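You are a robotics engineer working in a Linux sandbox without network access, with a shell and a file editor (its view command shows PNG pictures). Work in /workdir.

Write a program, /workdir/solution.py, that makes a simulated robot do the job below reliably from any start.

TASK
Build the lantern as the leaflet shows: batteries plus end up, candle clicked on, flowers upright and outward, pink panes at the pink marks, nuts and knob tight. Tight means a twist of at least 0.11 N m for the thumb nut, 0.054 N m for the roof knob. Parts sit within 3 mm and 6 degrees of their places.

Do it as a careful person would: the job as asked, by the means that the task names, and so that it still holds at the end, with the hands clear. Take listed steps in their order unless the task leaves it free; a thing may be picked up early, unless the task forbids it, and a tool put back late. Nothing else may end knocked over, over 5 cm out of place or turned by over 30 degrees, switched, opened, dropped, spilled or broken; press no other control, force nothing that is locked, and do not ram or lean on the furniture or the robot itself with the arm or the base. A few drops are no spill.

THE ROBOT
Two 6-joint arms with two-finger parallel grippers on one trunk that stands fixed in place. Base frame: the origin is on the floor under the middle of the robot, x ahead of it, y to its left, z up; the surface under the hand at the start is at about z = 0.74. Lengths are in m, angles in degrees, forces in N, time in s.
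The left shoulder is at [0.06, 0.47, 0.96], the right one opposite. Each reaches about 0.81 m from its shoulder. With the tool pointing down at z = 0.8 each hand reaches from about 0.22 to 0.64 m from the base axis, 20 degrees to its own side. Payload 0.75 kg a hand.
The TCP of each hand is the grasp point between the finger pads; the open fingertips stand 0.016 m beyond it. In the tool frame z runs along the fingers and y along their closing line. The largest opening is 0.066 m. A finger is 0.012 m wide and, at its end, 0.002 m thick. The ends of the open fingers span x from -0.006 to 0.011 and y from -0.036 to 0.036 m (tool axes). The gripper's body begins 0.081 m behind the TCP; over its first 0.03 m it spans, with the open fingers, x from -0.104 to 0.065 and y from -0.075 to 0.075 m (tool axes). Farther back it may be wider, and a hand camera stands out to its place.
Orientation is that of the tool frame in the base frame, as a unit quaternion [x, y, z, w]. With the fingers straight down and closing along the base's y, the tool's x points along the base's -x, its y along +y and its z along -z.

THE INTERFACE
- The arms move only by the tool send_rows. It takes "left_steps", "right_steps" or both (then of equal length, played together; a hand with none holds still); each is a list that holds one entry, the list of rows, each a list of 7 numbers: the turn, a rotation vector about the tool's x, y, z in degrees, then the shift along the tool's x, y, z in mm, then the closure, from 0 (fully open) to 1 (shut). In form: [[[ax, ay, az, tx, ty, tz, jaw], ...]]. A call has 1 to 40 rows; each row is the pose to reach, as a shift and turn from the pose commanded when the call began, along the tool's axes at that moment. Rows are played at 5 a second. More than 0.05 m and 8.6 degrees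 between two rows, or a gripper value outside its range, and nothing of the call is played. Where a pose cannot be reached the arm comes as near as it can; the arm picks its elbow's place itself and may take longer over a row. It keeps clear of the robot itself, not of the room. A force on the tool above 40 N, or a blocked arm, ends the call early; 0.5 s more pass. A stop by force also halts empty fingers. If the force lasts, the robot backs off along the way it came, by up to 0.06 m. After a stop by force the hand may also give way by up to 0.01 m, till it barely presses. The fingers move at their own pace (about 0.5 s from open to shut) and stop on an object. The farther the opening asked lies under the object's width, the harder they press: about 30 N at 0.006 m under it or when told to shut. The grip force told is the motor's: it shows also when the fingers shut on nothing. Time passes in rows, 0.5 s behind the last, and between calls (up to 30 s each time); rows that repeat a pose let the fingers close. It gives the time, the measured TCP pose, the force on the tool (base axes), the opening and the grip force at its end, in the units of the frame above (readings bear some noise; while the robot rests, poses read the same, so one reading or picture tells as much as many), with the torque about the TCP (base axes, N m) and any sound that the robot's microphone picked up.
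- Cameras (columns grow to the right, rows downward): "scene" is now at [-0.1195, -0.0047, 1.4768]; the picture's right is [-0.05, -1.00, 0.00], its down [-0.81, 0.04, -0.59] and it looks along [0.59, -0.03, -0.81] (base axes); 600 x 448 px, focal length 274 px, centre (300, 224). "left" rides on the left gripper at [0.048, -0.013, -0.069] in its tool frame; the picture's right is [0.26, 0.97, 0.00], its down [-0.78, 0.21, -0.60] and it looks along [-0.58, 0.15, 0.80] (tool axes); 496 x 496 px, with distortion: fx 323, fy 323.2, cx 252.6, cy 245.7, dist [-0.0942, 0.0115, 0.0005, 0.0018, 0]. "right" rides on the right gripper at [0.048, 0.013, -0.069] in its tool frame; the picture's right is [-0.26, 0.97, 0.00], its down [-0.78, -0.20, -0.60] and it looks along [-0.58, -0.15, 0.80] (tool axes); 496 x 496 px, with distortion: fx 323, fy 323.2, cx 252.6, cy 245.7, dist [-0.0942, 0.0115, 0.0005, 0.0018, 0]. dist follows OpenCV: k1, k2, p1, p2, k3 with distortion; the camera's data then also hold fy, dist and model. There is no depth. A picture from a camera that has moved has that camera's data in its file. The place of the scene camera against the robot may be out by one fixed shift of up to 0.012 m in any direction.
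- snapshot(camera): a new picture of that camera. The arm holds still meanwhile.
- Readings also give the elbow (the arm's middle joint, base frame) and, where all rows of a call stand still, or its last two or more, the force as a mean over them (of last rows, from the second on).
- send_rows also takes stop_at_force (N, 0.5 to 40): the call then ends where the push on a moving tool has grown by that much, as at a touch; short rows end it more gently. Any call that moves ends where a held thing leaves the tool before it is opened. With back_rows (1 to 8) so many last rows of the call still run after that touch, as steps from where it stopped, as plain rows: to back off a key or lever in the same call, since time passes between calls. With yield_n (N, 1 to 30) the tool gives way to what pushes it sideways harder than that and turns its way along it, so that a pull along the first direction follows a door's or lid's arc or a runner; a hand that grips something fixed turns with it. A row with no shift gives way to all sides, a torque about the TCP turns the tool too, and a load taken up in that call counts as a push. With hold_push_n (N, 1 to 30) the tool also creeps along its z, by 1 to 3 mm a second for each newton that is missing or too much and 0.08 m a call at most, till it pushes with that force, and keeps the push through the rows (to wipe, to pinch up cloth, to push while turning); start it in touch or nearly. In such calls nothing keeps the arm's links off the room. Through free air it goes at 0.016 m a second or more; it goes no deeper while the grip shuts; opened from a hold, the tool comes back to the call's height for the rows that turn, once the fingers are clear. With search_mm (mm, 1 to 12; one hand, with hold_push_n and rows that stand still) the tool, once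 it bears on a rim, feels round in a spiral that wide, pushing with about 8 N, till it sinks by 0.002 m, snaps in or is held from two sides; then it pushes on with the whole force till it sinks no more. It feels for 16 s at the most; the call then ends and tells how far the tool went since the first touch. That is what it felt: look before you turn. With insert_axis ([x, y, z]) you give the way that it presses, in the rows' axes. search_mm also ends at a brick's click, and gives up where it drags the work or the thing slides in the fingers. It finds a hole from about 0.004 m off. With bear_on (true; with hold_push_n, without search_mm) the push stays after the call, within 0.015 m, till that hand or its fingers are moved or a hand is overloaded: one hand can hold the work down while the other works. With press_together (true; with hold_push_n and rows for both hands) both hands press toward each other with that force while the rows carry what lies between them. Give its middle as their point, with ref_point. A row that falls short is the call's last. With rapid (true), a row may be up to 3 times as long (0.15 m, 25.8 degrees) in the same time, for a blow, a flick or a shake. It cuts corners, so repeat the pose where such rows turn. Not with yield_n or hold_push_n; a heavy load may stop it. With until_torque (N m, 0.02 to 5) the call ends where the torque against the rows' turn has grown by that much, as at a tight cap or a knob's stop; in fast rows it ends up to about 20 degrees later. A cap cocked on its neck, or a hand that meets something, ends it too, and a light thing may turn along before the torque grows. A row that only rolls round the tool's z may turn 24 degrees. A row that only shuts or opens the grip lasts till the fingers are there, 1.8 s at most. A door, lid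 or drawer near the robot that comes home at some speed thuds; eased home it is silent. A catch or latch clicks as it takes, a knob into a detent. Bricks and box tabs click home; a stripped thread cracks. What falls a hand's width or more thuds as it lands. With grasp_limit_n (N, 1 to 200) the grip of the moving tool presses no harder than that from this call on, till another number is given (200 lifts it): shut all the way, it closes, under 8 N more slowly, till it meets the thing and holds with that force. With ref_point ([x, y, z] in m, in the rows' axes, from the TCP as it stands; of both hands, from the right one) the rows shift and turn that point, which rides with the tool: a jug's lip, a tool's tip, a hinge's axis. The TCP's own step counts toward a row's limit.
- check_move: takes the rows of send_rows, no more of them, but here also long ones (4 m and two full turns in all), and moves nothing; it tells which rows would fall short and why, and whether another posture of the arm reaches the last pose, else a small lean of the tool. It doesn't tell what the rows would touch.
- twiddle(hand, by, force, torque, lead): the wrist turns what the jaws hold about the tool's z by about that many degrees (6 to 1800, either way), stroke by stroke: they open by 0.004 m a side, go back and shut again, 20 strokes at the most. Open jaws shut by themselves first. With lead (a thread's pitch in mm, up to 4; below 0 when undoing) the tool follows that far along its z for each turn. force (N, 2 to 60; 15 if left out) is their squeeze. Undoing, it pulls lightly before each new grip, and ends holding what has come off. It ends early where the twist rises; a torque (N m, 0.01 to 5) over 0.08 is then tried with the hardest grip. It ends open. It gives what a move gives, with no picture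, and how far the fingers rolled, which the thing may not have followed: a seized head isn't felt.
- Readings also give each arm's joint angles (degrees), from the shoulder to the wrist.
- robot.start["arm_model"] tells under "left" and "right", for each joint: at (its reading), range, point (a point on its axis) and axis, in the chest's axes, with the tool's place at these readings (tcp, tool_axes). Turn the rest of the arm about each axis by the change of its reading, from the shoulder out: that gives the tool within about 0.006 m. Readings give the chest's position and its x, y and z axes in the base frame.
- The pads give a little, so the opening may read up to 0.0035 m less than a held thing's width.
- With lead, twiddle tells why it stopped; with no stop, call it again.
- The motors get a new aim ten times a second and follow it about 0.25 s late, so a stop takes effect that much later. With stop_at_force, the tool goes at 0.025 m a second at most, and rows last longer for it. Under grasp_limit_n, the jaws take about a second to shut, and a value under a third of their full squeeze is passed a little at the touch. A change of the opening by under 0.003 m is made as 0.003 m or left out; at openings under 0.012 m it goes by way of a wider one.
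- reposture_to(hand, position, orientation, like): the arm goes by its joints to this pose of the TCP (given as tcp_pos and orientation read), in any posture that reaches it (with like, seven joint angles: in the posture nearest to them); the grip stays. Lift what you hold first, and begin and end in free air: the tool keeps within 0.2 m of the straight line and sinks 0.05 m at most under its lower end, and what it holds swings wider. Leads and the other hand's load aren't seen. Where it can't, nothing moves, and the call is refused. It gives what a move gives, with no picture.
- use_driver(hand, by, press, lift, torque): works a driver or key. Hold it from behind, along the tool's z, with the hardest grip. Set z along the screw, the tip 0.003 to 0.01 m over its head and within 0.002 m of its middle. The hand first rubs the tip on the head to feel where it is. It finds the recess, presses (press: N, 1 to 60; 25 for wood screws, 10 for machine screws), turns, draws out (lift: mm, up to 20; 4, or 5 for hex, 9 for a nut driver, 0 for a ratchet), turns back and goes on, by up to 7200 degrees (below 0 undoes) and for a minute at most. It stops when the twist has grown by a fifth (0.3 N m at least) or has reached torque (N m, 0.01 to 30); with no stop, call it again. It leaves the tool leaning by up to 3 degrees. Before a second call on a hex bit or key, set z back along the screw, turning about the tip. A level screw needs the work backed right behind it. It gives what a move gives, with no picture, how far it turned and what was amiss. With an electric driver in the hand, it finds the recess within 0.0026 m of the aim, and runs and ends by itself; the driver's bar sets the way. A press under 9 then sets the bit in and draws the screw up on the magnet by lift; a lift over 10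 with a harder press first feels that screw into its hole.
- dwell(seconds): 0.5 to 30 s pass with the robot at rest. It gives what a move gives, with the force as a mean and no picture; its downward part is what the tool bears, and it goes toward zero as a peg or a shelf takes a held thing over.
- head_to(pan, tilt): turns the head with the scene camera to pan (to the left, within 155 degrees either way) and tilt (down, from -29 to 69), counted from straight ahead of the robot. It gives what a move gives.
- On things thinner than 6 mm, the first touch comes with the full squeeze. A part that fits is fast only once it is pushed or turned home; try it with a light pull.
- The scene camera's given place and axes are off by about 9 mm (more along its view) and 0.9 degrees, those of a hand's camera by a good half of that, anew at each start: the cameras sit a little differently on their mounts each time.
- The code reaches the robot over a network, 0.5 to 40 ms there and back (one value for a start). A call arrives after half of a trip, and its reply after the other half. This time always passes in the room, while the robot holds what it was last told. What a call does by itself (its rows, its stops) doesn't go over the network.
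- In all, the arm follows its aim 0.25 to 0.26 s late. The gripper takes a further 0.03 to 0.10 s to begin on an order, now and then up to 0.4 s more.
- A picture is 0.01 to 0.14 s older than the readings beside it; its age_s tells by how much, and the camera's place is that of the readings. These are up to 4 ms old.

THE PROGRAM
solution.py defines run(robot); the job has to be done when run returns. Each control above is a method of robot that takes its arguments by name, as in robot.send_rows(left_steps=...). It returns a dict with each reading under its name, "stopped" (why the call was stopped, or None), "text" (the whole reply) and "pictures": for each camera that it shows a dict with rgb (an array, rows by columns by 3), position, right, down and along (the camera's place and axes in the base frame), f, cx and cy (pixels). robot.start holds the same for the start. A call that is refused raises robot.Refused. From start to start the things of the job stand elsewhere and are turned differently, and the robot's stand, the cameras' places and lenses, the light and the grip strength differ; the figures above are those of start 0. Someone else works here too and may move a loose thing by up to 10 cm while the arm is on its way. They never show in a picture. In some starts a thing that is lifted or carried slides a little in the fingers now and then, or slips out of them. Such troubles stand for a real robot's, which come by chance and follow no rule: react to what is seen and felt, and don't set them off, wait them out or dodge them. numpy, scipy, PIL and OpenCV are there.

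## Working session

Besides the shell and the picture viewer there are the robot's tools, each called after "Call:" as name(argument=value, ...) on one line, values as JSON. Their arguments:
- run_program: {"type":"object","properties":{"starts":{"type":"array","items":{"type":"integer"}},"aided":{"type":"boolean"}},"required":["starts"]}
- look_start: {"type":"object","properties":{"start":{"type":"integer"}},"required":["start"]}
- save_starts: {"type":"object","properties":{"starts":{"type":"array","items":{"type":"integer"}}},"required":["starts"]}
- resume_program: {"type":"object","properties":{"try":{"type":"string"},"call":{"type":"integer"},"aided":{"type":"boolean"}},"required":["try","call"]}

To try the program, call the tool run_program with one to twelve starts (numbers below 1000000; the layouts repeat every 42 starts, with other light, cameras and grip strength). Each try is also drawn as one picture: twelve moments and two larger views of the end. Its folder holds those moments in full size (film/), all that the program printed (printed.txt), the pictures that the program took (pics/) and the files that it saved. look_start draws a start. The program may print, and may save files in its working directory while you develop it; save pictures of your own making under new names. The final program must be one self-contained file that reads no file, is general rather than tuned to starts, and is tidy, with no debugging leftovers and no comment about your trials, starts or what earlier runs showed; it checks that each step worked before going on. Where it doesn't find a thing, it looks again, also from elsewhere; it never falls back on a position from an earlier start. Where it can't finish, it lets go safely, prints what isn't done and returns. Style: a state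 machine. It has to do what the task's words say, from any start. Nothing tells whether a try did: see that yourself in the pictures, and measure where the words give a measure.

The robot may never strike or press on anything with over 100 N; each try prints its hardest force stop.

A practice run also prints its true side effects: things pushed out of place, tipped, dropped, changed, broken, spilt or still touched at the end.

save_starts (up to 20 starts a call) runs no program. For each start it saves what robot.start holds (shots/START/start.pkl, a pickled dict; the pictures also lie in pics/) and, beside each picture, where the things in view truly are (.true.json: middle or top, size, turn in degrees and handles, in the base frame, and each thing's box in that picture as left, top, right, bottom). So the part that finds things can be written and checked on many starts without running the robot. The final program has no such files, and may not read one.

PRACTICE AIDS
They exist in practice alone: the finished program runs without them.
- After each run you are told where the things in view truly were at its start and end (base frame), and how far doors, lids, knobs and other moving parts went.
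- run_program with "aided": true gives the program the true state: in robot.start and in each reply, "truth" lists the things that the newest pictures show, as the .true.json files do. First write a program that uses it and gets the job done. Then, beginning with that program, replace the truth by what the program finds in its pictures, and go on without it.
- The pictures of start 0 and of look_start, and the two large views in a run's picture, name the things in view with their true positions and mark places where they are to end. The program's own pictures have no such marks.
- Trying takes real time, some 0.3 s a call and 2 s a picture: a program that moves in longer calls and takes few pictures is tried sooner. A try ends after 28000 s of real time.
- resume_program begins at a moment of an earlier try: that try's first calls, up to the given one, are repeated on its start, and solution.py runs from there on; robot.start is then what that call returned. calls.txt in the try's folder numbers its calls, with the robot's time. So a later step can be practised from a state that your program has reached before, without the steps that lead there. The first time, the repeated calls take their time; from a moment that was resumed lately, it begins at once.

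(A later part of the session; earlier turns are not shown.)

```bash
cd /workdir; head -90 runs/047_start195/printed.txt | cut -c1-190; ls runs/047_start195 | grep fit | head -60 | tr '\n' ' '
```

```text
[1334] verify thumb nut
  seat (array([0.58, 0.62]), array([-0.22,  0.81, -2.64, -0.45, -0.12,  0.  ]))
  seat (array([0.72, 0.53]), array([-0.31,  0.58, -2.76, -0.28,  0.12, -0.  ]))
  seated [-0.31  0.58 -2.76 -0.28  0.12 -0.  ] base [15.75 -7.87 -9.56]
Trouble: the thumb nut lies upside down on the frame
[1344] recover thumb nut
[1344] choose thumb nut
  time 13 cpu 6
[1344] inspect thumb nut
  seen [-26.  50. 147.] [(' nut', 63, 89, 2, 179), (' nut', 51, 0, 1, 0), (' nut', 45, 0, 1, 179), ('knob', 45, 0, 1, 90)]
  ends 0.47 0.36
[1350] plan thumb nut
  chain (np.float64(11.248631952051602), 'hand_over', 'left', 7)
[1350] pick thumb nut
  before grasp 0.64 132 [ 0.12 -0.62  0.02  0.49 -0.5   0.02]
  approach miss [ 0.91 -0.58  0.21]
  gap 21.8 of 22.6
  in hand [0.55] [-0.06 -0.1   0.03  0.61 -0.41  0.18]  [15.75 -7.8  -9.51]
  ends 0.16 0.46
[1361] plan thumb nut
  chain (np.float64(1.8014053396386591), 'place', 'left', 7)
[1361] place thumb nut
  in hand [0.58 0.62] [ 0.18 -0.09 -0.94 -1.07 -2.   -0.34]  [15.74 -7.78 -9.48]
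  hover miss [-0.58 -0.19  0.91] [-0.1   2.08  0.  ]
  entered [-0.48  0.44 -2.41]
  entered [ 0.07  0.34 -2.51]
  entered [ 0.34  0.26 -2.51]
  entered [ 0.53  0.13 -2.39]
  in hand [0.61 0.63] [-0.41  0.12  0.21  0.05  0.44 -0.  ]  [15.36 -7.58 -9.54]
  hover miss [ 0.45 -0.19 -0.19] [-1.13  0.72  0.  ]
  entered [ 0.42  1.11 -3.52]
  down 3.0 [0.92 0.63 0.67]
[1387] verify thumb nut
  seat (array([0.39, 0.21]), array([ 1.65, -0.9 ,  2.98, -0.34, -0.68,  0.01]))
  seat (array([0.24, 0.2 ]), array([ 1.6 , -0.47, -0.07, -0.42,  1.92,  0.01]))
Trouble: the thumb nut is not in its place
[1398] recover thumb nut
[1398] verify thumb nut
  seat (array([0.17]), array([ 0.11, -0.07,  0.65,  0.33, -0.48,  0.  ]))
  seat (array([0.24, 0.17]), array([ 0.82, -0.65,  0.92, -0.47,  0.23, -0.  ]))
Trouble: the thumb nut is not in its place
[1405] recover thumb nut
[1405] search thumb nut
  seen [   4. -176.   22.] [('knob', 28, 42, 0, 90), ('knob', 21, 43, 0, 90), ('knob', 32, 4, 0, 90), ('knob', 28, 4, 0, 89)]
  seen [   4. -204.   22.] [('knob', 28, 47, 0, 89), ('knob', 29, 41, 0, 90), ('knob', 26, 43, 0, 90), ('knob', 26, 42, 0, 90)]
  seen [   4. -156.   22.] [('knob', 30, 43, 0, 90), ('knob', 30, 43, 0, 89), ('knob', 29, 40, 0, 0), ('knob', 30, 43, 0, 90)]
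  seen [-36.  20.  28.] [(' nut', 72, 0, 1, 89), ('knob', 70, 0, 2, 89), ('knob', 65, 0, 2, 89), (' nut', 56, 0, 1, 89)]
  ends 0.0 0.0
  seen [-204. -320.    6.] [(' nut', 61, 86, 1, 90), (' nut', 53, 100, 1, 89), ('knob', 55, 93, 1, 90), (' nut', 56, 89, 1, 89)]
  ends 0.09 0.27
  seen [72.  0. 28.] [(' nut', 48, 0, 1, 90), ('knob', 46, 0, 1, 179), ('knob', 45, 0, 1, 89), ('knob', 41, 0, 1, 89)]
  ends 0.54 0.21
  seen [-204. -332.    6.] [(' nut', 39, 77, 1, 90), (' nut', 39, 74, 1, 90), ('knob', 30, 89, 1, 32), ('knob', 30, 89, 1, 34)]
  ends 0.3 0.22
  seen [136. 196.  -5.] [('knob', 24, 48, 1, 90), (' nut', 15, 17, 0, 0), (' nut', 16, 20, 0, 89), ('knob', 22, 5, 1, 89)]
  seen [ 68. -24.  28.] [('knob', 48, 0, 2, 179), ('knob', 27, 40, 0, 89), ('knob', 36, 0, 1, 90), ('knob', 34, 0, 1, 90)]
  ends 0.0 0.0
  seen [72.  0. 28.] [('knob', 57, 0, 2, 0), ('knob', 51, 0, 2, 179), ('knob', 38, 22, 1, 90), (' nut', 29, 0, 0, 90)]
  ends 0.0 0.0
  seen [-204. -332.    6.] [('knob', 22, 84, 1, 33), (' nut', 31, 55, 1, 90), ('knob', 24, 53, 0, 89), ('knob', 24, 50, 0, 89)]
  seen [136. 196.  -5.] [('knob', 29, 56, 1, 0), ('knob', 35, 46, 1, 89), ('knob', 26, 48, 1, 90), (' nut', 17, 31, 0, 90)]
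  seen [ 68. -20.  28.] [('knob', 44, 0, 2, 90), ('knob', 26, 40, 0, 90), ('knob', 36, 0, 2, 89), (' nut', 35, 0, 2, 90)]
  ends 0.54 0.32
  seen [72.  4. 28.] [('knob', 46, 43, 3, 90), ('knob', 46, 43, 3, 90), ('knob', 54, 0, 3, 0), (' nut', 39, 20, 2, 90)]
  ends 0.0 0.02
  seen [ 68. -20.  28.] [('knob', 76, 0, 1, 179), ('knob', 44, 0, 2, 90), ('knob', 26, 40, 0, 90), ('knob', 36, 0, 2, 89)]
  ends 0.0 0.0
  seen [72.  4. 28.] [('knob', 46, 43, 3, 90), ('knob', 46, 44, 3, 90), ('knob', 54, 0, 3, 0), (' nut', 39, 20, 2, 90)]
  ends 0.0 0.02
  searched 26 28 ['thumb nut']
[1519] choose thumb nut
  time 262 cpu 54
[1519] inspect thumb nut
  seen [-217. -330.    1.] [(' nut', 54, 99, 2, 89), (' nut', 54, 99, 2, 89), (' nut', 42, 93, 1, 90), (' nut', 33, 76, 1, 89)]
  ends 0.47 0.22
[1527] plan thumb nut
  chain (np.float64(4.891715860463904), 'place', 'right', 7)
[1527] pick thumb nut
  before grasp 0.7 125 [-0.19  0.24 -0.01  0.03 -0.42  0.05]
  approach miss [-0.95  0.51  1.64]
  gap 21.4 of 22.6
  in hand [0.77] [-1.59  0.09 -0.55  0.17  0.32  0.62]  [15.64 -8.01 -9.37]
  ends 0.85 0.04
[1539] plan thumb nut
  chain (np.float64(0.9861506536107973), 'place', 'right', 7)
[1539] place thumb nut
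  in hand [0.72 0.7 ] [-0.33 -0.15  0.52 -0.04 -0.22 -0.15]  [15.63 -8.03 -9.37]
Trouble: the right hand is held back by something
[1550] recover thumb nut
  in hand [0.77] [ 0.26 -0.08  0.01 -0.05  0.21 -0.17]  [15.61 -8.05 -9.37]
fit1336_000.jpg fit1336_001.jpg fit1336_002.jpg fit1336_003.jpg fit1336_004.jpg fit1336_005.jpg fit1344_006.jpg fit1344_007.jpg fit1344_008.jpg fit1344_009.jpg fit1344_010.jpg fit1344_011.jpg fit1344_012.jpg fit1344_013.jpg fit1344_014.jpg fit1344_015.jpg fit1344_016.jpg fit1344_017.jpg fit1350_018.jpg fit1354_019.jpg fit1361_020.jpg fit1361_021.jpg fit1370_022.jpg fit1370_023.jpg fit1380_024.jpg fit1380_025.jpg fit1389_026.jpg fit1389_027.jpg fit1389_028.jpg fit1389_029.jpg fit1389_030.jpg fit1389_031.jpg fit1398_032.jpg fit1398_033.jpg fit1398_034.jpg fit1398_035.jpg fit1398_036.jpg fit1398_037.jpg fit1398_038.jpg fit1398_039.jpg fit1398_040.jpg fit1398_041.jpg fit1398_042.jpg fit1398_043.jpg fit1399_044.jpg fit1399_045.jpg fit1399_046.jpg fit1399_047.jpg fit1399_048.jpg fit1399_049.jpg fit1405_050.jpg fit1405_051.jpg fit1405_052.jpg fit1405_053.jpg fit1405_054.jpg fit1405_055.jpg fit1405_056.jpg fit1405_057.jpg fit1405_058.jpg fit1405_059.jpg 
```

```bash
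cd /workdir; cat /tmp/d5.txt | tail -40; ls runs/047_start195 | head -100; wc -l src/*
```

```text
27 roof rest 1  [-50. 116.  31.] roof:FAIL[-50. 116.  31.]found no way to bring the roof to its place 0s
leaflet 0.52 [198.34 -69.25  -0.11   0.02   0.23   9.29]
15 battery holder rest 0  [ -72. -328.   23.] lder:5.1Rp(4) 0s
leaflet 0.42 [217.11  18.91   0.01  -0.     0.01   9.93]
8 candle rest 1  [ -96. -171.   27.] ndle:1.8R 0s
leaflet 0.52 [198.34 -69.25  -0.11   0.02   0.23   9.29]
15 corner post rest 1  [93. 98. 11.] post:FAIL[93. 98. 11.]found no way to bring the corner post to its place 0s
leaflet 0.7 [216.72  67.85   0.16   0.03  -0.28  -6.16]
7 thumb nut rest 0  [-107. -103.    7.]  nut:1.9R 1s
leaflet 0.56 [147.36  -5.7   -0.1   -0.    -0.06  -0.33]
37 battery rest 2  [-168. -163.   24.] tery:5.9Rh 2s
leaflet 0.55 [214.08   6.95   0.18  -0.01  -0.17  -3.82]
leaflet 0.8 [226.5    9.69   0.16   0.01  -0.14  -5.55]
18 roof rest 1  [-69. 155.  31.] roof:1.0L 1s
leaflet 0.55 [214.08   6.95   0.18  -0.01  -0.17  -3.82]
10 battery holder rest 2  [-112. -252.   24.] lder:6.8Rh 1s
leaflet 0.62 [204.37  56.28   0.24  -0.01  -0.2   -1.6 ]
12 candle rest 0  [ -67. -232.   35.] ndle:1.1R 1s
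leaflet 0.58 [184.76  43.06  -0.04  -0.01   0.1   -3.47]
27 corner post rest 0  [ 72. 147.  60.] post:1.0L 1s
leaflet 0.66 [178.    57.86  -0.18   0.04   0.26  -5.74]
leaflet 0.84 [207.98  60.24  -0.56  -0.08   0.83  -2.02]
34 battery rest 0  [-186.  130.   25.] tery:1.1R 1s
leaflet 0.58 [175.2   79.63  -0.03   0.01  -0.01  -5.75]
leaflet 0.69 [157.14 -32.19   0.     0.02   0.05  -2.4 ]
26 roof rest 0  [188. 303.   4.] roof:1.0L 1s
leaflet 0.71 [181.88 -31.29  -0.15   0.04   0.26   6.29]
30 battery holder rest 3 touch [-116. -196.   23.] lder:8.1Rh 1s
leaflet 0.72 [200.83   8.85  -0.06  -0.01   0.13  -8.66]
4 candle rest 1  [ -90. -227.   27.] ndle:1.0R 0s
leaflet 0.54 [187.25  20.31  -0.14  -0.     0.03  -7.69]
23 corner post rest 1  [ 41. 178.  11.] post:8.2Lh 1s
leaflet 0.55 [193.9  -11.06  -0.22   0.03   0.19  -3.  ]
leaflet 0.62 [204.37  56.28   0.24  -0.01  -0.2   -1.6 ]
12 battery rest 2  [ 102. -133.   24.] tery:10.3R(5)h 2s
leaflet 0.54 [187.25  20.31  -0.14  -0.     0.03  -7.69]
leaflet 0.6 [226.47 -46.46  -0.13  -0.01   0.04   6.73]
13 roof rest 1  [-165.  120.   31.] roof:6.0L 1s
leaflet 0.58 [175.2   79.63  -0.03   0.01  -0.01  -5.75]
0 battery holder rest 3  [ 170. -267.   12.] lder:9.8Rh 1s
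calls.txt
ck1334.pkl
ck1344.pkl
ck1350.pkl
ck1361.pkl
ck1387.pkl
ck1398.pkl
ck1405.pkl
ck1519.pkl
ck1527.pkl
ck1539.pkl
ck1553.pkl
ck1593.pkl
ck1638.pkl
ck1681.pkl
ck1700.pkl
ck1718.pkl
ck1764.pkl
ck1765.pkl
film
film.png
fit1336_000.jpg
fit1336_001.jpg
fit1336_002.jpg
fit1336_003.jpg
fit1336_004.jpg
fit1336_005.jpg
fit1344_006.jpg
fit1344_007.jpg
fit1344_008.jpg
fit1344_009.jpg
fit1344_010.jpg
fit1344_011.jpg
fit1344_012.jpg
fit1344_013.jpg
fit1344_014.jpg
fit1344_015.jpg
fit1344_016.jpg
fit1344_017.jpg
fit1350_018.jpg
fit1354_019.jpg
fit1361_020.jpg
fit1361_021.jpg
fit1370_022.jpg
fit1370_023.jpg
fit1380_024.jpg
fit1380_025.jpg
fit1389_026.jpg
fit1389_027.jpg
fit1389_028.jpg
fit1389_029.jpg
fit1389_030.jpg
fit1389_031.jpg
fit1398_032.jpg
fit1398_033.jpg
fit1398_034.jpg
fit1398_035.jpg
fit1398_036.jpg
fit1398_037.jpg
fit1398_038.jpg
fit1398_039.jpg
fit1398_040.jpg
fit1398_041.jpg
fit1398_042.jpg
fit1398_043.jpg
fit1399_044.jpg
fit1399_045.jpg
fit1399_046.jpg
fit1399_047.jpg
fit1399_048.jpg
fit1399_049.jpg
fit1405_050.jpg
fit1405_051.jpg
fit1405_052.jpg
fit1405_053.jpg
fit1405_054.jpg
fit1405_055.jpg
fit1405_056.jpg
fit1405_057.jpg
fit1405_058.jpg
fit1405_059.jpg
fit1405_060.jpg
fit1405_061.jpg
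fit1415_062.jpg
fit1415_063.jpg
fit1415_064.jpg
fit1415_065.jpg
fit1421_066.jpg
fit1421_067.jpg
fit1427_068.jpg
fit1433_069.jpg
fit1439_070.jpg
fit1439_071.jpg
fit1447_072.jpg
fit1447_073.jpg
fit1475_074.jpg
fit1475_075.jpg
fit1509_076.jpg
fit1509_077.jpg
fit1527_078.jpg
      0 src/__pycache__
    154 src/s00_head.py
     98 src/s10_kinematics.py
    146 src/s20_shape.py
    291 src/s25_parts.py
    276 src/s30_vision.py
    215 src/s50_arm.py
    174 src/s55_cell.py
    189 src/s57_eyes.py
    271 src/s58_find.py
    364 src/s60_plan.py
    435 src/s70_skills.py
    269 src/s80_job.py
   2882 totalwc: src/__pycache__: Is a directory
```

```bash
cd /workdir; cat src/s70_skills.py
```

```text
from s60_plan import *


# ---------------------------------------------------------------- handling parts

def swept(arm, opening, tools):
    """The room that an arm needs along some poses of its tool, as things."""
    forearms = arm.cal.forearm(arm.cal.joints(np.array(tools)[::2]))
    return [(gripper_shape(arm.hand, opening), T) for T in tools] + [(FOREARM_SHAPE, T) for T in forearms]


class Skills:
    """Picking, passing on and putting down parts, each checked by the readings and the cameras."""

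    def __init__(self, cell, eyes, planner):
        self.cell, self.eyes, self.planner = cell, eyes, planner

    def reach_for(self, stance):
        """Brings the open hand to where it waits in front of a part."""
        self.cell.open_hand(stance.arm, stance.opening)
        self.cell.go(stance.arm, stance.arm.cal.joints(shifted(stance.tool, 45 * stance.way)))

    def approach(self, stance, tool):
        """Brings the open hand from where it waits round the part."""
        arm, near = stance.arm, shifted(tool, 14 * stance.way)
        arm.way_out = stance.opening, 45 * stance.way
        if arm.glide(near, 6.0, free=True):
            raise Trouble("the hand was stopped on its way to a part")
        aim = shifted(tool, arm.settle(near, PAD, 1.5, 3.0, 2) * 0.5)
        for _ in range(4):
            stopped, miss = arm.glide(aim, 3.0), arm.miss(tool, PAD)
            if stopped or length(miss) < 2:
                break
            aim = shifted(aim, -0.7 * np.clip(miss, -4, 4))
        note("  approach miss", miss)
        if stopped and length(miss) > 4:
            raise Trouble("the hand does not get round the part")

    def grasp(self, part, stance, T):
        """Shuts the hand on a part that is at T."""
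        arm = stance.arm
        arm.shut()
        note("  gap", arm.gap, "of", stance.width)
        if not -5 < arm.gap - stance.width < 2 or arm.gap < 0.3:
            raise Trouble(f"missed the {part.kind.name}")
        grip, nominal = inverse(arm.tool) @ T, inverse(stance.tool) @ stance.part_pose
        pinch = apply(inverse(nominal), PAD)
        R = turn_onto(grip[:3, :3] @ nominal[1, :3], np.array([0, 1.0, 0])) @ grip[:3, :3]
        arm.held, arm.width, arm.grip = part, stance.width, pose(apply(grip, pinch) * (1, 0, 1) - R @ pinch, R)
        arm.way_out = stance.opening, 32 * UP

    def withdraw(self, arm):
        """Takes a hand out of a tight place, opened first unless it holds a part."""
        if arm.way_out:
            (opening, shift), arm.way_out = arm.way_out, None
            if not arm.held:
                arm.open_to(opening)
            arm.glide(shifted(arm.cal.tool(arm.aim), shift), 5.5, free=True, partly=True)

    def feel(self, arm, pictures=()):
        """Finds how the held part sits in the fingers, by the hand's own camera and any other pictures; returns all these."""
        pictures = [self.eyes.look(arm), *[p for p in pictures if p]]
        prior = arm.tool @ arm.grip
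        J = lever(prior[:3, 3] - apply(arm.tool, PAD)) @ turned(arm.tool[:3, :3])
        near, far = (self.eyes.measure(arm.held, pictures, prior, J @ spread((slide, 0.6, slide), (1.5, swing, 1.5)) @ J.T, keep)
                     for slide, swing, keep in ((2, 4, 3), (6, 12, 8)))
        best = far if far.share > near.share + (0.04 if len(far.shares) > 1 or near.share < 0.48 else 0.11) else near
        note("  in hand", best.shares, show(np.linalg.solve(J, offset(best.pose, prior))), "wide" * (best is far), show(offset(self.cell.base.pose, np.eye(4)))[[0, 1, 5]])
        if best.share > 0.35:
            arm.grip = inverse(arm.tool) @ best.pose
        return pictures

    def examine(self, arm):
        """Finds how the held part sits in the fingers, and which way round."""
        views = [(p, p.camera, p.hands) for p in self.feel(arm)]
        match = turned_round(arm.held.kind, arm.tool @ arm.grip, views)
        if match:
            arm.grip = inverse(arm.tool) @ match.pose

    def draw_out(self, stance, tool, rises):
        """Lifts the held part by stages over a pose of the tool; where it jams, the hand gives way before it goes on."""
        arm = stance.arm
        for rise in (*rises, rises[-1], rises[-1]):
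            arm.glide(shifted(tool, rise * UP), 5.5 if rise == rises[-1] else 3.0, partly=True)
            risen = arm.miss(tool, PAD)[2]
            if rise - risen > (14 if rise == rises[-1] else 8):
                note("  jammed", rise, arm.miss(tool, PAD), arm.force)
                arm.relax()
            elif rise == rises[-1]:
                break
        if risen < 10:
            arm.held, arm.way_out = None, (stance.opening, 45 * stance.way)
            raise Trouble("a part does not come up")
        arm.way_out = None

    def pick(self, part, stance, lift, trusted):
        """Takes a part and lifts it; unless its place is trusted, the hand's camera must see it there first.

        A pane leans in its slot, where it jams unless it is stood upright as it rises.
        """
        arm = stance.arm
        self.reach_for(stance)
        match = self.eyes.measure(part, [self.eyes.look(arm)], part.pose, spread((1.5, 1.5, 0.5), (1, 1, 1.5)))
        note("  before grasp", match.share, match.count, show(offset(match.pose, part.pose)))
        if match.share < 0.35 and not trusted:
            return False
        moved = match.pose @ inverse(part.pose) if match.share > 0.45 else np.eye(4)
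        part.pose = moved @ part.pose
        self.approach(stance, moved @ stance.tool)
        self.grasp(part, stance, moved @ stance.part_pose)
        if part.kind in PANES and part.pose[2, 2] > np.cos(6 * DEG):
            righting = about(part.pose[:3, 3], turn_onto(part.pose[:3, 2], UP))
            self.draw_out(stance, righting @ moved @ stance.tool, (6, 12, 18, lift))
        else:
            self.draw_out(stance, arm.cal.tool(arm.aim), (lift,))
        self.examine(arm)
        return True

    def hand_over(self, part, q, stance):
        cell, taker = self.cell, stance.arm
        giver = taker.partner
        cell.park(taker)
        cell.go(giver, q)
        grip = inverse(stance.part_pose) @ stance.tool
        taker.open_to(stance.opening)
        cell.go(taker, taker.cal.joints(giver.tool @ giver.grip @ grip @ pose((0, 0, -50))))
        self.feel(giver, [self.eyes.look(taker)])
        self.approach(stance, giver.tool @ giver.grip @ grip)
        self.grasp(part, stance, giver.tool @ giver.grip)
        giver.held, giver.way_out, taker.way_out = None, (giver.width + 12, -50 * giver.tool[:3, 2]), None
        self.withdraw(giver)
        self.feel(taker, [self.eyes.look(giver)])

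    def set_down(self, stance):
        """Stands the held part on a free place."""
        arm, T = stance.arm, stance.part_pose
        self.cell.go(arm, arm.cal.joints(shifted(stance.tool, 30 * UP)))
        self.feel(arm)
        arm.way_out = stance.opening, 32 * UP
        self.align(arm, T, np.zeros(3), [6])
        arm.glide(shifted(T, -4 * UP) @ inverse(arm.grip), 2.0)
        self.release(stance).pose = T

    def present(self, goal, stance, above):
        """Brings the held part over its seat and the other camera beside it; returns that camera's picture, or None."""
        cell, arm = self.cell, stance.arm
        top = goal.drop + goal.rise
        cell.go(arm, arm.cal.joints(above(top)))
        mouth = goal.pose[:3, 3] + goal.depth * UP
        marks = apply(shifted(goal.pose, goal.depth * UP), np.vstack([goal.kind.foot, goal.kind.foot + 14 * UP]))
        if goal.parent.kind is not STAND:
            marks = np.vstack([marks, self.eyes.base_marks()])
        way = [above(h) for h in np.linspace(top, goal.drop - 4, 4)]
        way.append(shifted(way[-1], 45 * stance.way))
        postures, reserved = arm.cal.joints(np.array(way)), swept(arm, stance.opening, way)
        side = self.eyes.watch(arm.partner, mouth - 0.2 * (mouth[2] - 60) * UP, marks, 30,
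                               [(mouth - arm.cal.camera(arm.q)[:3, 3]) * (1, 1, 0)], [arm.held], reserved=reserved)
        if side and arm.reaches(postures):
            return side
        cell.park(arm.partner)
        return None

    def seek(self, arm, target, point, aside, sunk=3.0, weights=np.diag([1, 1, 0])):
        """Lowers a point of the held part into the mouth that it has reached at target(0), dragging it over the rim if need be."""
        for drag in range(4):
            arm.glide(shifted(target(aside), -(sunk + 3) * UP) @ inverse(arm.grip), 1.0 if drag else 2.0)
            miss = apply(arm.tool @ arm.grip, point) - apply(target(0 * aside), point)
            note("  entered", miss)
            if miss[2] < -sunk:
                return aside
            miss = weights @ miss
            aside = aside - unit(miss) * (length(miss) + 1.0 + 0.4 * drag)
        return None

    def align(self, arm, T, point, heights):
        """Comes down over the pose T by stages, centring a point of the held part; returns the correction needed."""
        aside = np.zeros(3)
        for h in heights:
            tool = shifted(T, h * UP) @ inverse(arm.grip)
            arm.glide(shifted(tool, 0.5 * aside), 3.0, free=not aside.any())
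            aside = arm.settle(tool, apply(arm.grip, point), 0.8 if h == heights[-1] else 1.3, 3.0, correction=0.5 * aside) * (1, 1, 0)
            note("  hover miss", arm.miss(tool, apply(arm.grip, point)), aside)
        return aside

    def enter(self, arm, goal, mouth):
        aside = self.align(arm, mouth, np.zeros(3), [4])
        return self.seek(arm, lambda d: shifted(mouth, d), np.zeros(3), aside, min(3.0, goal.depth / 2, goal.depth - goal.drop)) is not None

    def enter_grooves(self, arm, mouth, side, span):
        """A pane goes in with one corner first, is pushed to the bottom of that groove, and then gets the other corner in."""
        first, second = np.array([0, -side * span / 2, 0]), np.array([0, side * span / 2, 0])
        normal, along = mouth[:3, 0], side * mouth[:3, 1]
        weights = np.outer(normal, normal) + 0.3 * np.outer(along, along)
        leaning = shifted(mouth @ about(first, rot_x(side * 6 * DEG)), 1.5 * along)
        aside = self.align(arm, leaning, first, [16, 4])
        aside = self.seek(arm, lambda d: shifted(leaning, d), first, aside, 3.0, weights)
        if aside is None:
            return False
        arm.glide(shifted(leaning, aside - 4 * along - 6 * UP) @ inverse(arm.grip), 1.5)
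        level = shifted(mouth @ about(second, rot_x(side * 2 * DEG)), aside - 2 * along)

        def swung(d):
            return shifted(level @ about(first, rot_z(-side * (d @ normal) / span)), (d @ along) * along)

        return self.seek(arm, swung, second, np.zeros(3), 3.0, weights) is not None

    def enter_thread(self, arm, goal, mouth, cameras):
        """The knob hardly sinks as it catches its thread, but from then on the roof comes along when it is lifted a little."""
        self.enter(arm, goal, mouth)
        arm.relax()
        roof, down, start = goal.parent, arm.cal.tool(arm.aim), arm.tool[2, 3]

        def height():
            return self.eyes.measure(roof, [self.eyes.look(a) for a in cameras], roof.pose, spread((1, 1, 2.5), 1.5)).pose[2, 3]

        before = height()
        for rise in np.arange(2, 12, 1.5):
            if arm.tool[2, 3] - start < 2.2:
                arm.glide(shifted(down, rise * UP), 1.5)
        note("  lift test", arm.tool[2, 3] - start, height() - before)
        caught = height() - before > 1.0
        arm.glide(shifted(down, -3 * UP), 1.5)
        return caught

    def jiggle(self, arm, seat):
        """Works a part that has stopped just short into its seat: a post by turning it, anything else by shifting it."""
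        point = apply(seat, arm.grip[:3, 3])
        turns = [about(point, rot_z(angle * DEG)) for angle in (-4, 4, -8, 8)]
        for move in turns if arm.held.kind is POST else pose(ring(0, 0, 0, 4, 4)[[0, 2, 1, 3]]):
            arm.glide(move @ shifted(seat, -2 * UP), 2.0, partly=True)
            note("  jiggle", arm.miss(seat, arm.grip[:3, 3]))
            if arm.miss(seat, arm.grip[:3, 3])[2] < 3.2:
                arm.glide(move @ shifted(seat, -4 * UP), 2.0, partly=True)
                return True
        return False

    def lower(self, arm, above, start, end):
        """Takes the held part down its seat by stages; returns whether it came to the end without sticking."""
        for h in np.linspace(start, end - 4, int((start - end + 4) / 18) + 2)[1:] if start > end - 4 else ():
            arm.glide(above(h), 5.0)
            miss = arm.miss(above(max(h, end)), arm.grip[:3, 3])
            note("  down", h, miss)
            last = h < 0 and arm.held.kind is not CANDLE
            if miss[2] > (3.2 if last else 6):
                return last and miss[2] < 10 and self.jiggle(arm, above(end))
        return True

    def place(self, part, goal, stance):
        """Brings the held part into its seat, as deep as the fingers may go."""
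        eyes, arm = self.eyes, stance.arm
        variant = inverse(shifted(goal.pose, goal.drop * UP)) @ stance.part_pose

        def above(h):
            return shifted(goal.pose @ variant, h * UP) @ inverse(arm.grip)

        side = self.present(goal, stance, above)
        for attempt in range(4):
            pictures = self.feel(arm, [side])
            if eyes.base_lost:
                raise Trouble("the base is not where it was")
            if goal.parent.kind is STAND:
                goal.parent.pose = eyes.measure(goal.parent, pictures, goal.parent.pose, spread((1.2, 1.2, 0.5), 0.3)).pose
                note("  stand", show(offset(goal.parent.pose, np.eye(4))))
            arm.way_out = stance.opening, (goal.rise + 6) * UP
            mouth = above(goal.depth) @ arm.grip
            if goal.kind is KNOB:
                entered = self.enter_thread(arm, goal, mouth, [arm.partner, arm] if side else [arm])
            elif goal.kind in PANES:
                entered = self.enter_grooves(arm, mouth, (-1) ** attempt, 70 if goal.parent.kind is STAND else 87)
            else:
                entered = self.enter(arm, goal, mouth)
            eyes.disturb(1.0)
            if entered and goal.kind in PANES:
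                arm.glide(above(goal.depth - 14), 2.0)
                self.feel(arm, [side and eyes.look(arm.partner)])
                entered = apply(arm.tool @ arm.grip, goal.kind.foot)[:, 2].max() < mouth[2, 3] - 4
            if entered and self.lower(arm, above, goal.depth - 6, goal.drop):
                break
            arm.glide(above(goal.drop + goal.rise - 2), 4.0)
            arm.way_out = None
            side = side and eyes.look(arm.partner)
        else:
            raise Trouble(f"the {part.kind.name} does not go in")
        eyes.disturb()

    def click(self, arm):
        """Presses the held part straight down, harder and harder, until it is heard to snap home."""
        arm.heard = ""
        point, q = (arm.tool @ arm.grip)[:3, 3], arm.q.copy()
        arm.aim = q
        for force in (8, 14, 20, 25, 30, 35, 40):
            arm.play([q] * 2, strain=arm.strain(point, force))
            note("  press", force, (arm.tool @ arm.grip)[:3, 3] - point, arm.force)
            if "snap" in arm.heard:
                break
        self.eyes.disturb(3.0)
        return "snap" in arm.heard

    def release(self, stance):
        """Lets go of the held part where it is, and returns it."""
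        arm, part = stance.arm, stance.arm.held
        arm.relax()
        part.pose, arm.held, arm.way_out = arm.tool @ arm.grip, None, (stance.opening, 45 * stance.way)
        self.withdraw(arm)
        return part

    def slide(self, stance, home):
        """Draws the lantern over the mat to a place, by a grip on its frame; the soft arm has to aim beyond that place."""
        arm, eyes, before = stance.arm, self.eyes, self.cell.base.pose
        self.reach_for(stance)
        eyes.look(arm)
        self.approach(stance, self.cell.base.pose @ inverse(before) @ stance.tool)
        arm.shut()
        held, beyond = inverse(arm.tool) @ self.cell.base.pose, np.zeros(6)
        for _ in range(4):
            stopped = arm.glide(nudged(pose(home), beyond) @ inverse(held), 3.0, partly=True)
            miss = offset(arm.tool @ held, pose(home))
            note("  drawn", show(miss), show(beyond), arm.force)
            if stopped or (length(miss[:2]) < 6 and abs(miss[5]) < 4 * DEG) or abs(miss[2]) > 5 or length(miss[3:5]) > 4 * DEG:
                break
            beyond -= 0.7 * miss * (1, 1, 0, 0, 0, 1)
            beyond = np.r_[at_most(beyond[:3], 28), at_most(beyond[3:], 8 * DEG)]
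        arm.relax()
        eyes.move_base(offset(arm.tool @ held, self.cell.base.pose)[[0, 1, 5]])
        eyes.disturb(4.0)
        self.withdraw(arm)
        eyes.look(arm)
        note("  slid", home, show(offset(self.cell.base.pose, np.eye(4)))[[0, 1, 5]])

    def gauge(self, part, goal, arms):
        """Finds a nut or knob on its thread; returns how high it stands over its seat."""
        self.eyes.disturb(1.5)
        pictures = [self.eyes.look(arm) for arm in arms]
        prior = pose(np.r_[goal.pose[:2, 3], part.pose[2, 3]])
        match = self.eyes.measure(part, pictures, prior, spread((1.0, 1.0, 1.5), 1))
        if match.share < 0.3:
            raise Trouble(f"the {part.kind.name} is not to be seen on its thread")
        part.pose = pose(match.pose[:3, 3])
        return part.pose[2, 3] - goal.pose[2, 3]

    def swing(self, arm, postures, press=0.0):
        """Turns the hand through postures, pressing down with a force."""
        if arm.play(postures, strain=arm.strain(apply(arm.tool, PAD), press)):
            raise Trouble("the turning hand was stopped")

    def regrip(self, stroke, centre, start, end, force):
        """Swings the open hand back from one share of the stroke to another and grips with the force.

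        Returns how far the open hand came to rest beside its aim.
        """
        arm = stroke.arm
        arm.open_to(stroke.width + 11)
        self.swing(arm, stroke.postures(centre + 0.5 * UP, start, end))
        miss = arm.miss(stroke.tools(centre, start, end)[-1], PAD) * (1, 1, 0)
        if force:
            arm.shut(force)
            if abs(arm.gap - stroke.width) > 4:
                raise Trouble("the turning hand missed its grip")
        return miss

    def run_down(self, part, goal, stroke, cameras):
        """Turns a nut or knob with a light grip until it is just over its seat; long strokes on a seated one would drag the lantern.

        The swinging hand also makes the lantern creep, so it pulls a nut against the creep that has been seen, and toward home.
        """
        arm, heights = stroke.arm, [self.gauge(part, goal, cameras)]
        aside, pull, turn = np.zeros(3), np.zeros(3), 150 * DEG
        while heights[-1] > 0.6 and (len(heights) < 4 or heights[-4] - heights[-1] > 0.25):
            strokes = min(turn, (heights[-1] - 0.3) / THREAD_PITCH * 2 * np.pi) / stroke.angle
            count, centre = int(strokes + 0.8) or 1, part.pose[:3, 3]
            start = max(0.0, 1 - strokes / count)
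            for _ in range(count):
                aside = at_most(aside - 0.5 * (self.regrip(stroke, centre + aside, 1, start, 12) + aside), 4)
                self.swing(arm, stroke.postures(centre + pull + 0.5 * UP, start, 1, 1.5))
            arm.open_to(stroke.width + 11)
            heights.append(self.gauge(part, goal, cameras))
            creep, homeward = ((v * (1, 1, 0)) for v in (part.pose[:3, 3] - centre, self.cell.home - self.cell.base.pose[:3, 3]))
            pull = at_most(0.9 * pull - 0.7 * creep + at_most(0.2 * (homeward - at_most(homeward, 5)), 1.5), 8) * (part.kind is NUT)
            turn = (300 if length(creep) < 3 else 150) * DEG
            note("  height", heights[-1], "creep", creep[:2], "pull", pull[:2], "aside", aside[:2], show(offset(self.cell.base.pose, np.eye(4)))[[0, 1, 5]])
        if heights[-1] > 1.5:
            raise Trouble(f"the {part.kind.name} does not run down its thread")

    def twists(self, stroke, centre, shares, press=0.0):
        """Turns on step by step; returns the twist after each, as the mean of what the last joint and the whole arm feel."""
        arm, found = stroke.arm, []
        for start, end in zip(shares, shares[1:]):
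            if not found or (found[-1] < 0.4 and min(([0] + found)[-3:]) < 0.23):
                self.swing(arm, stroke.postures(centre, start, end)[1:], press)
                about_axis = arm.torque + np.cross(arm.tool[:3, 3] - centre, arm.force) / 1000
                found.append((arm.torque @ arm.tool[:3, 2] / arm.tool[2, 2] + about_axis[2]) / 2)
        if press:
            self.swing(arm, [arm.aim])
        return np.array(found), shares[len(found)]

    def tighten(self, part, goal, stroke, cameras):
        """Turns with the hardest grip, in small steps, until the twist has been well over what is needed.

        The roof lies loose in the frame, so the knob is pressed down to keep the roof from turning along.
        """
        needed, press = (0.054, 13.0) if part.kind is KNOB else (0.11, 0.0)
        arm, peaks = stroke.arm, []
        shares = 0.5 + np.arange(-5, 6) * min(0.1, 4.4 * DEG / stroke.angle)
        self.regrip(stroke, part.pose[:3, 3], 1, shares[0], 0)
        idle, share = self.twists(stroke, part.pose[:3, 3], shares[::2])
        while len(peaks) < 12 and not (len(peaks) > 1 and min(peaks[-2:]) > needed + 0.03):
            self.regrip(stroke, part.pose[:3, 3], share, shares[0], 200)
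            twists, share = self.twists(stroke, part.pose[:3, 3], shares, press)
            twists = np.r_[0, twists - np.median(idle)]
            peaks.append(np.minimum(twists[1:], twists[:-1]).max())
            arm.open_to(stroke.width + 11)
            height = self.gauge(part, goal, cameras)
            note("  twist", twists, "idle", idle, "height", height, show(offset(self.cell.base.pose, np.eye(4)))[[0, 1, 5]])
        if max(peaks) < needed or height > 1.5:
            raise Trouble(f"the {part.kind.name} does not get tight")

    def screw(self, part, goal, stroke):
        """Runs a nut or knob down its thread and tightens it, while the other hand's camera watches."""
        cell, arm, centre = self.cell, stroke.arm, part.pose[:3, 3]
        note("  stroke", arm.hand, stroke.first / DEG, stroke.angle / DEG, angle_between(stroke.grip[:3, 2], -UP) / DEG)
        tool = stroke.tools(centre)[-1]
        cell.open_hand(arm, stroke.width + 11)
        cell.go(arm, arm.cal.joints(shifted(tool, 14 * UP - 12 * tool[:3, 2])))
        marks = np.vstack([apply(part.pose, ring(0, 0, 6, 11, 8)), self.eyes.base_marks()])
        side = self.eyes.watch(arm.partner, centre - 30 * UP, marks, 15, seen_through=[part], reserved=swept(arm, 40, stroke.tools(centre)[::2]))
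        if not side or not arm.reaches(stroke.postures(centre, 1, 0)):
            cell.park(arm.partner)
            side = None
        cameras = [arm.partner, arm] if side else [arm]
        self.gauge(part, goal, cameras)
        arm.way_out = stroke.width + 11, 26 * UP
        arm.glide(stroke.tools(part.pose[:3, 3])[-1], 3.0, free=True)
        self.run_down(part, goal, stroke, cameras)
        self.tighten(part, goal, stroke, cameras)
        self.withdraw(arm)
```

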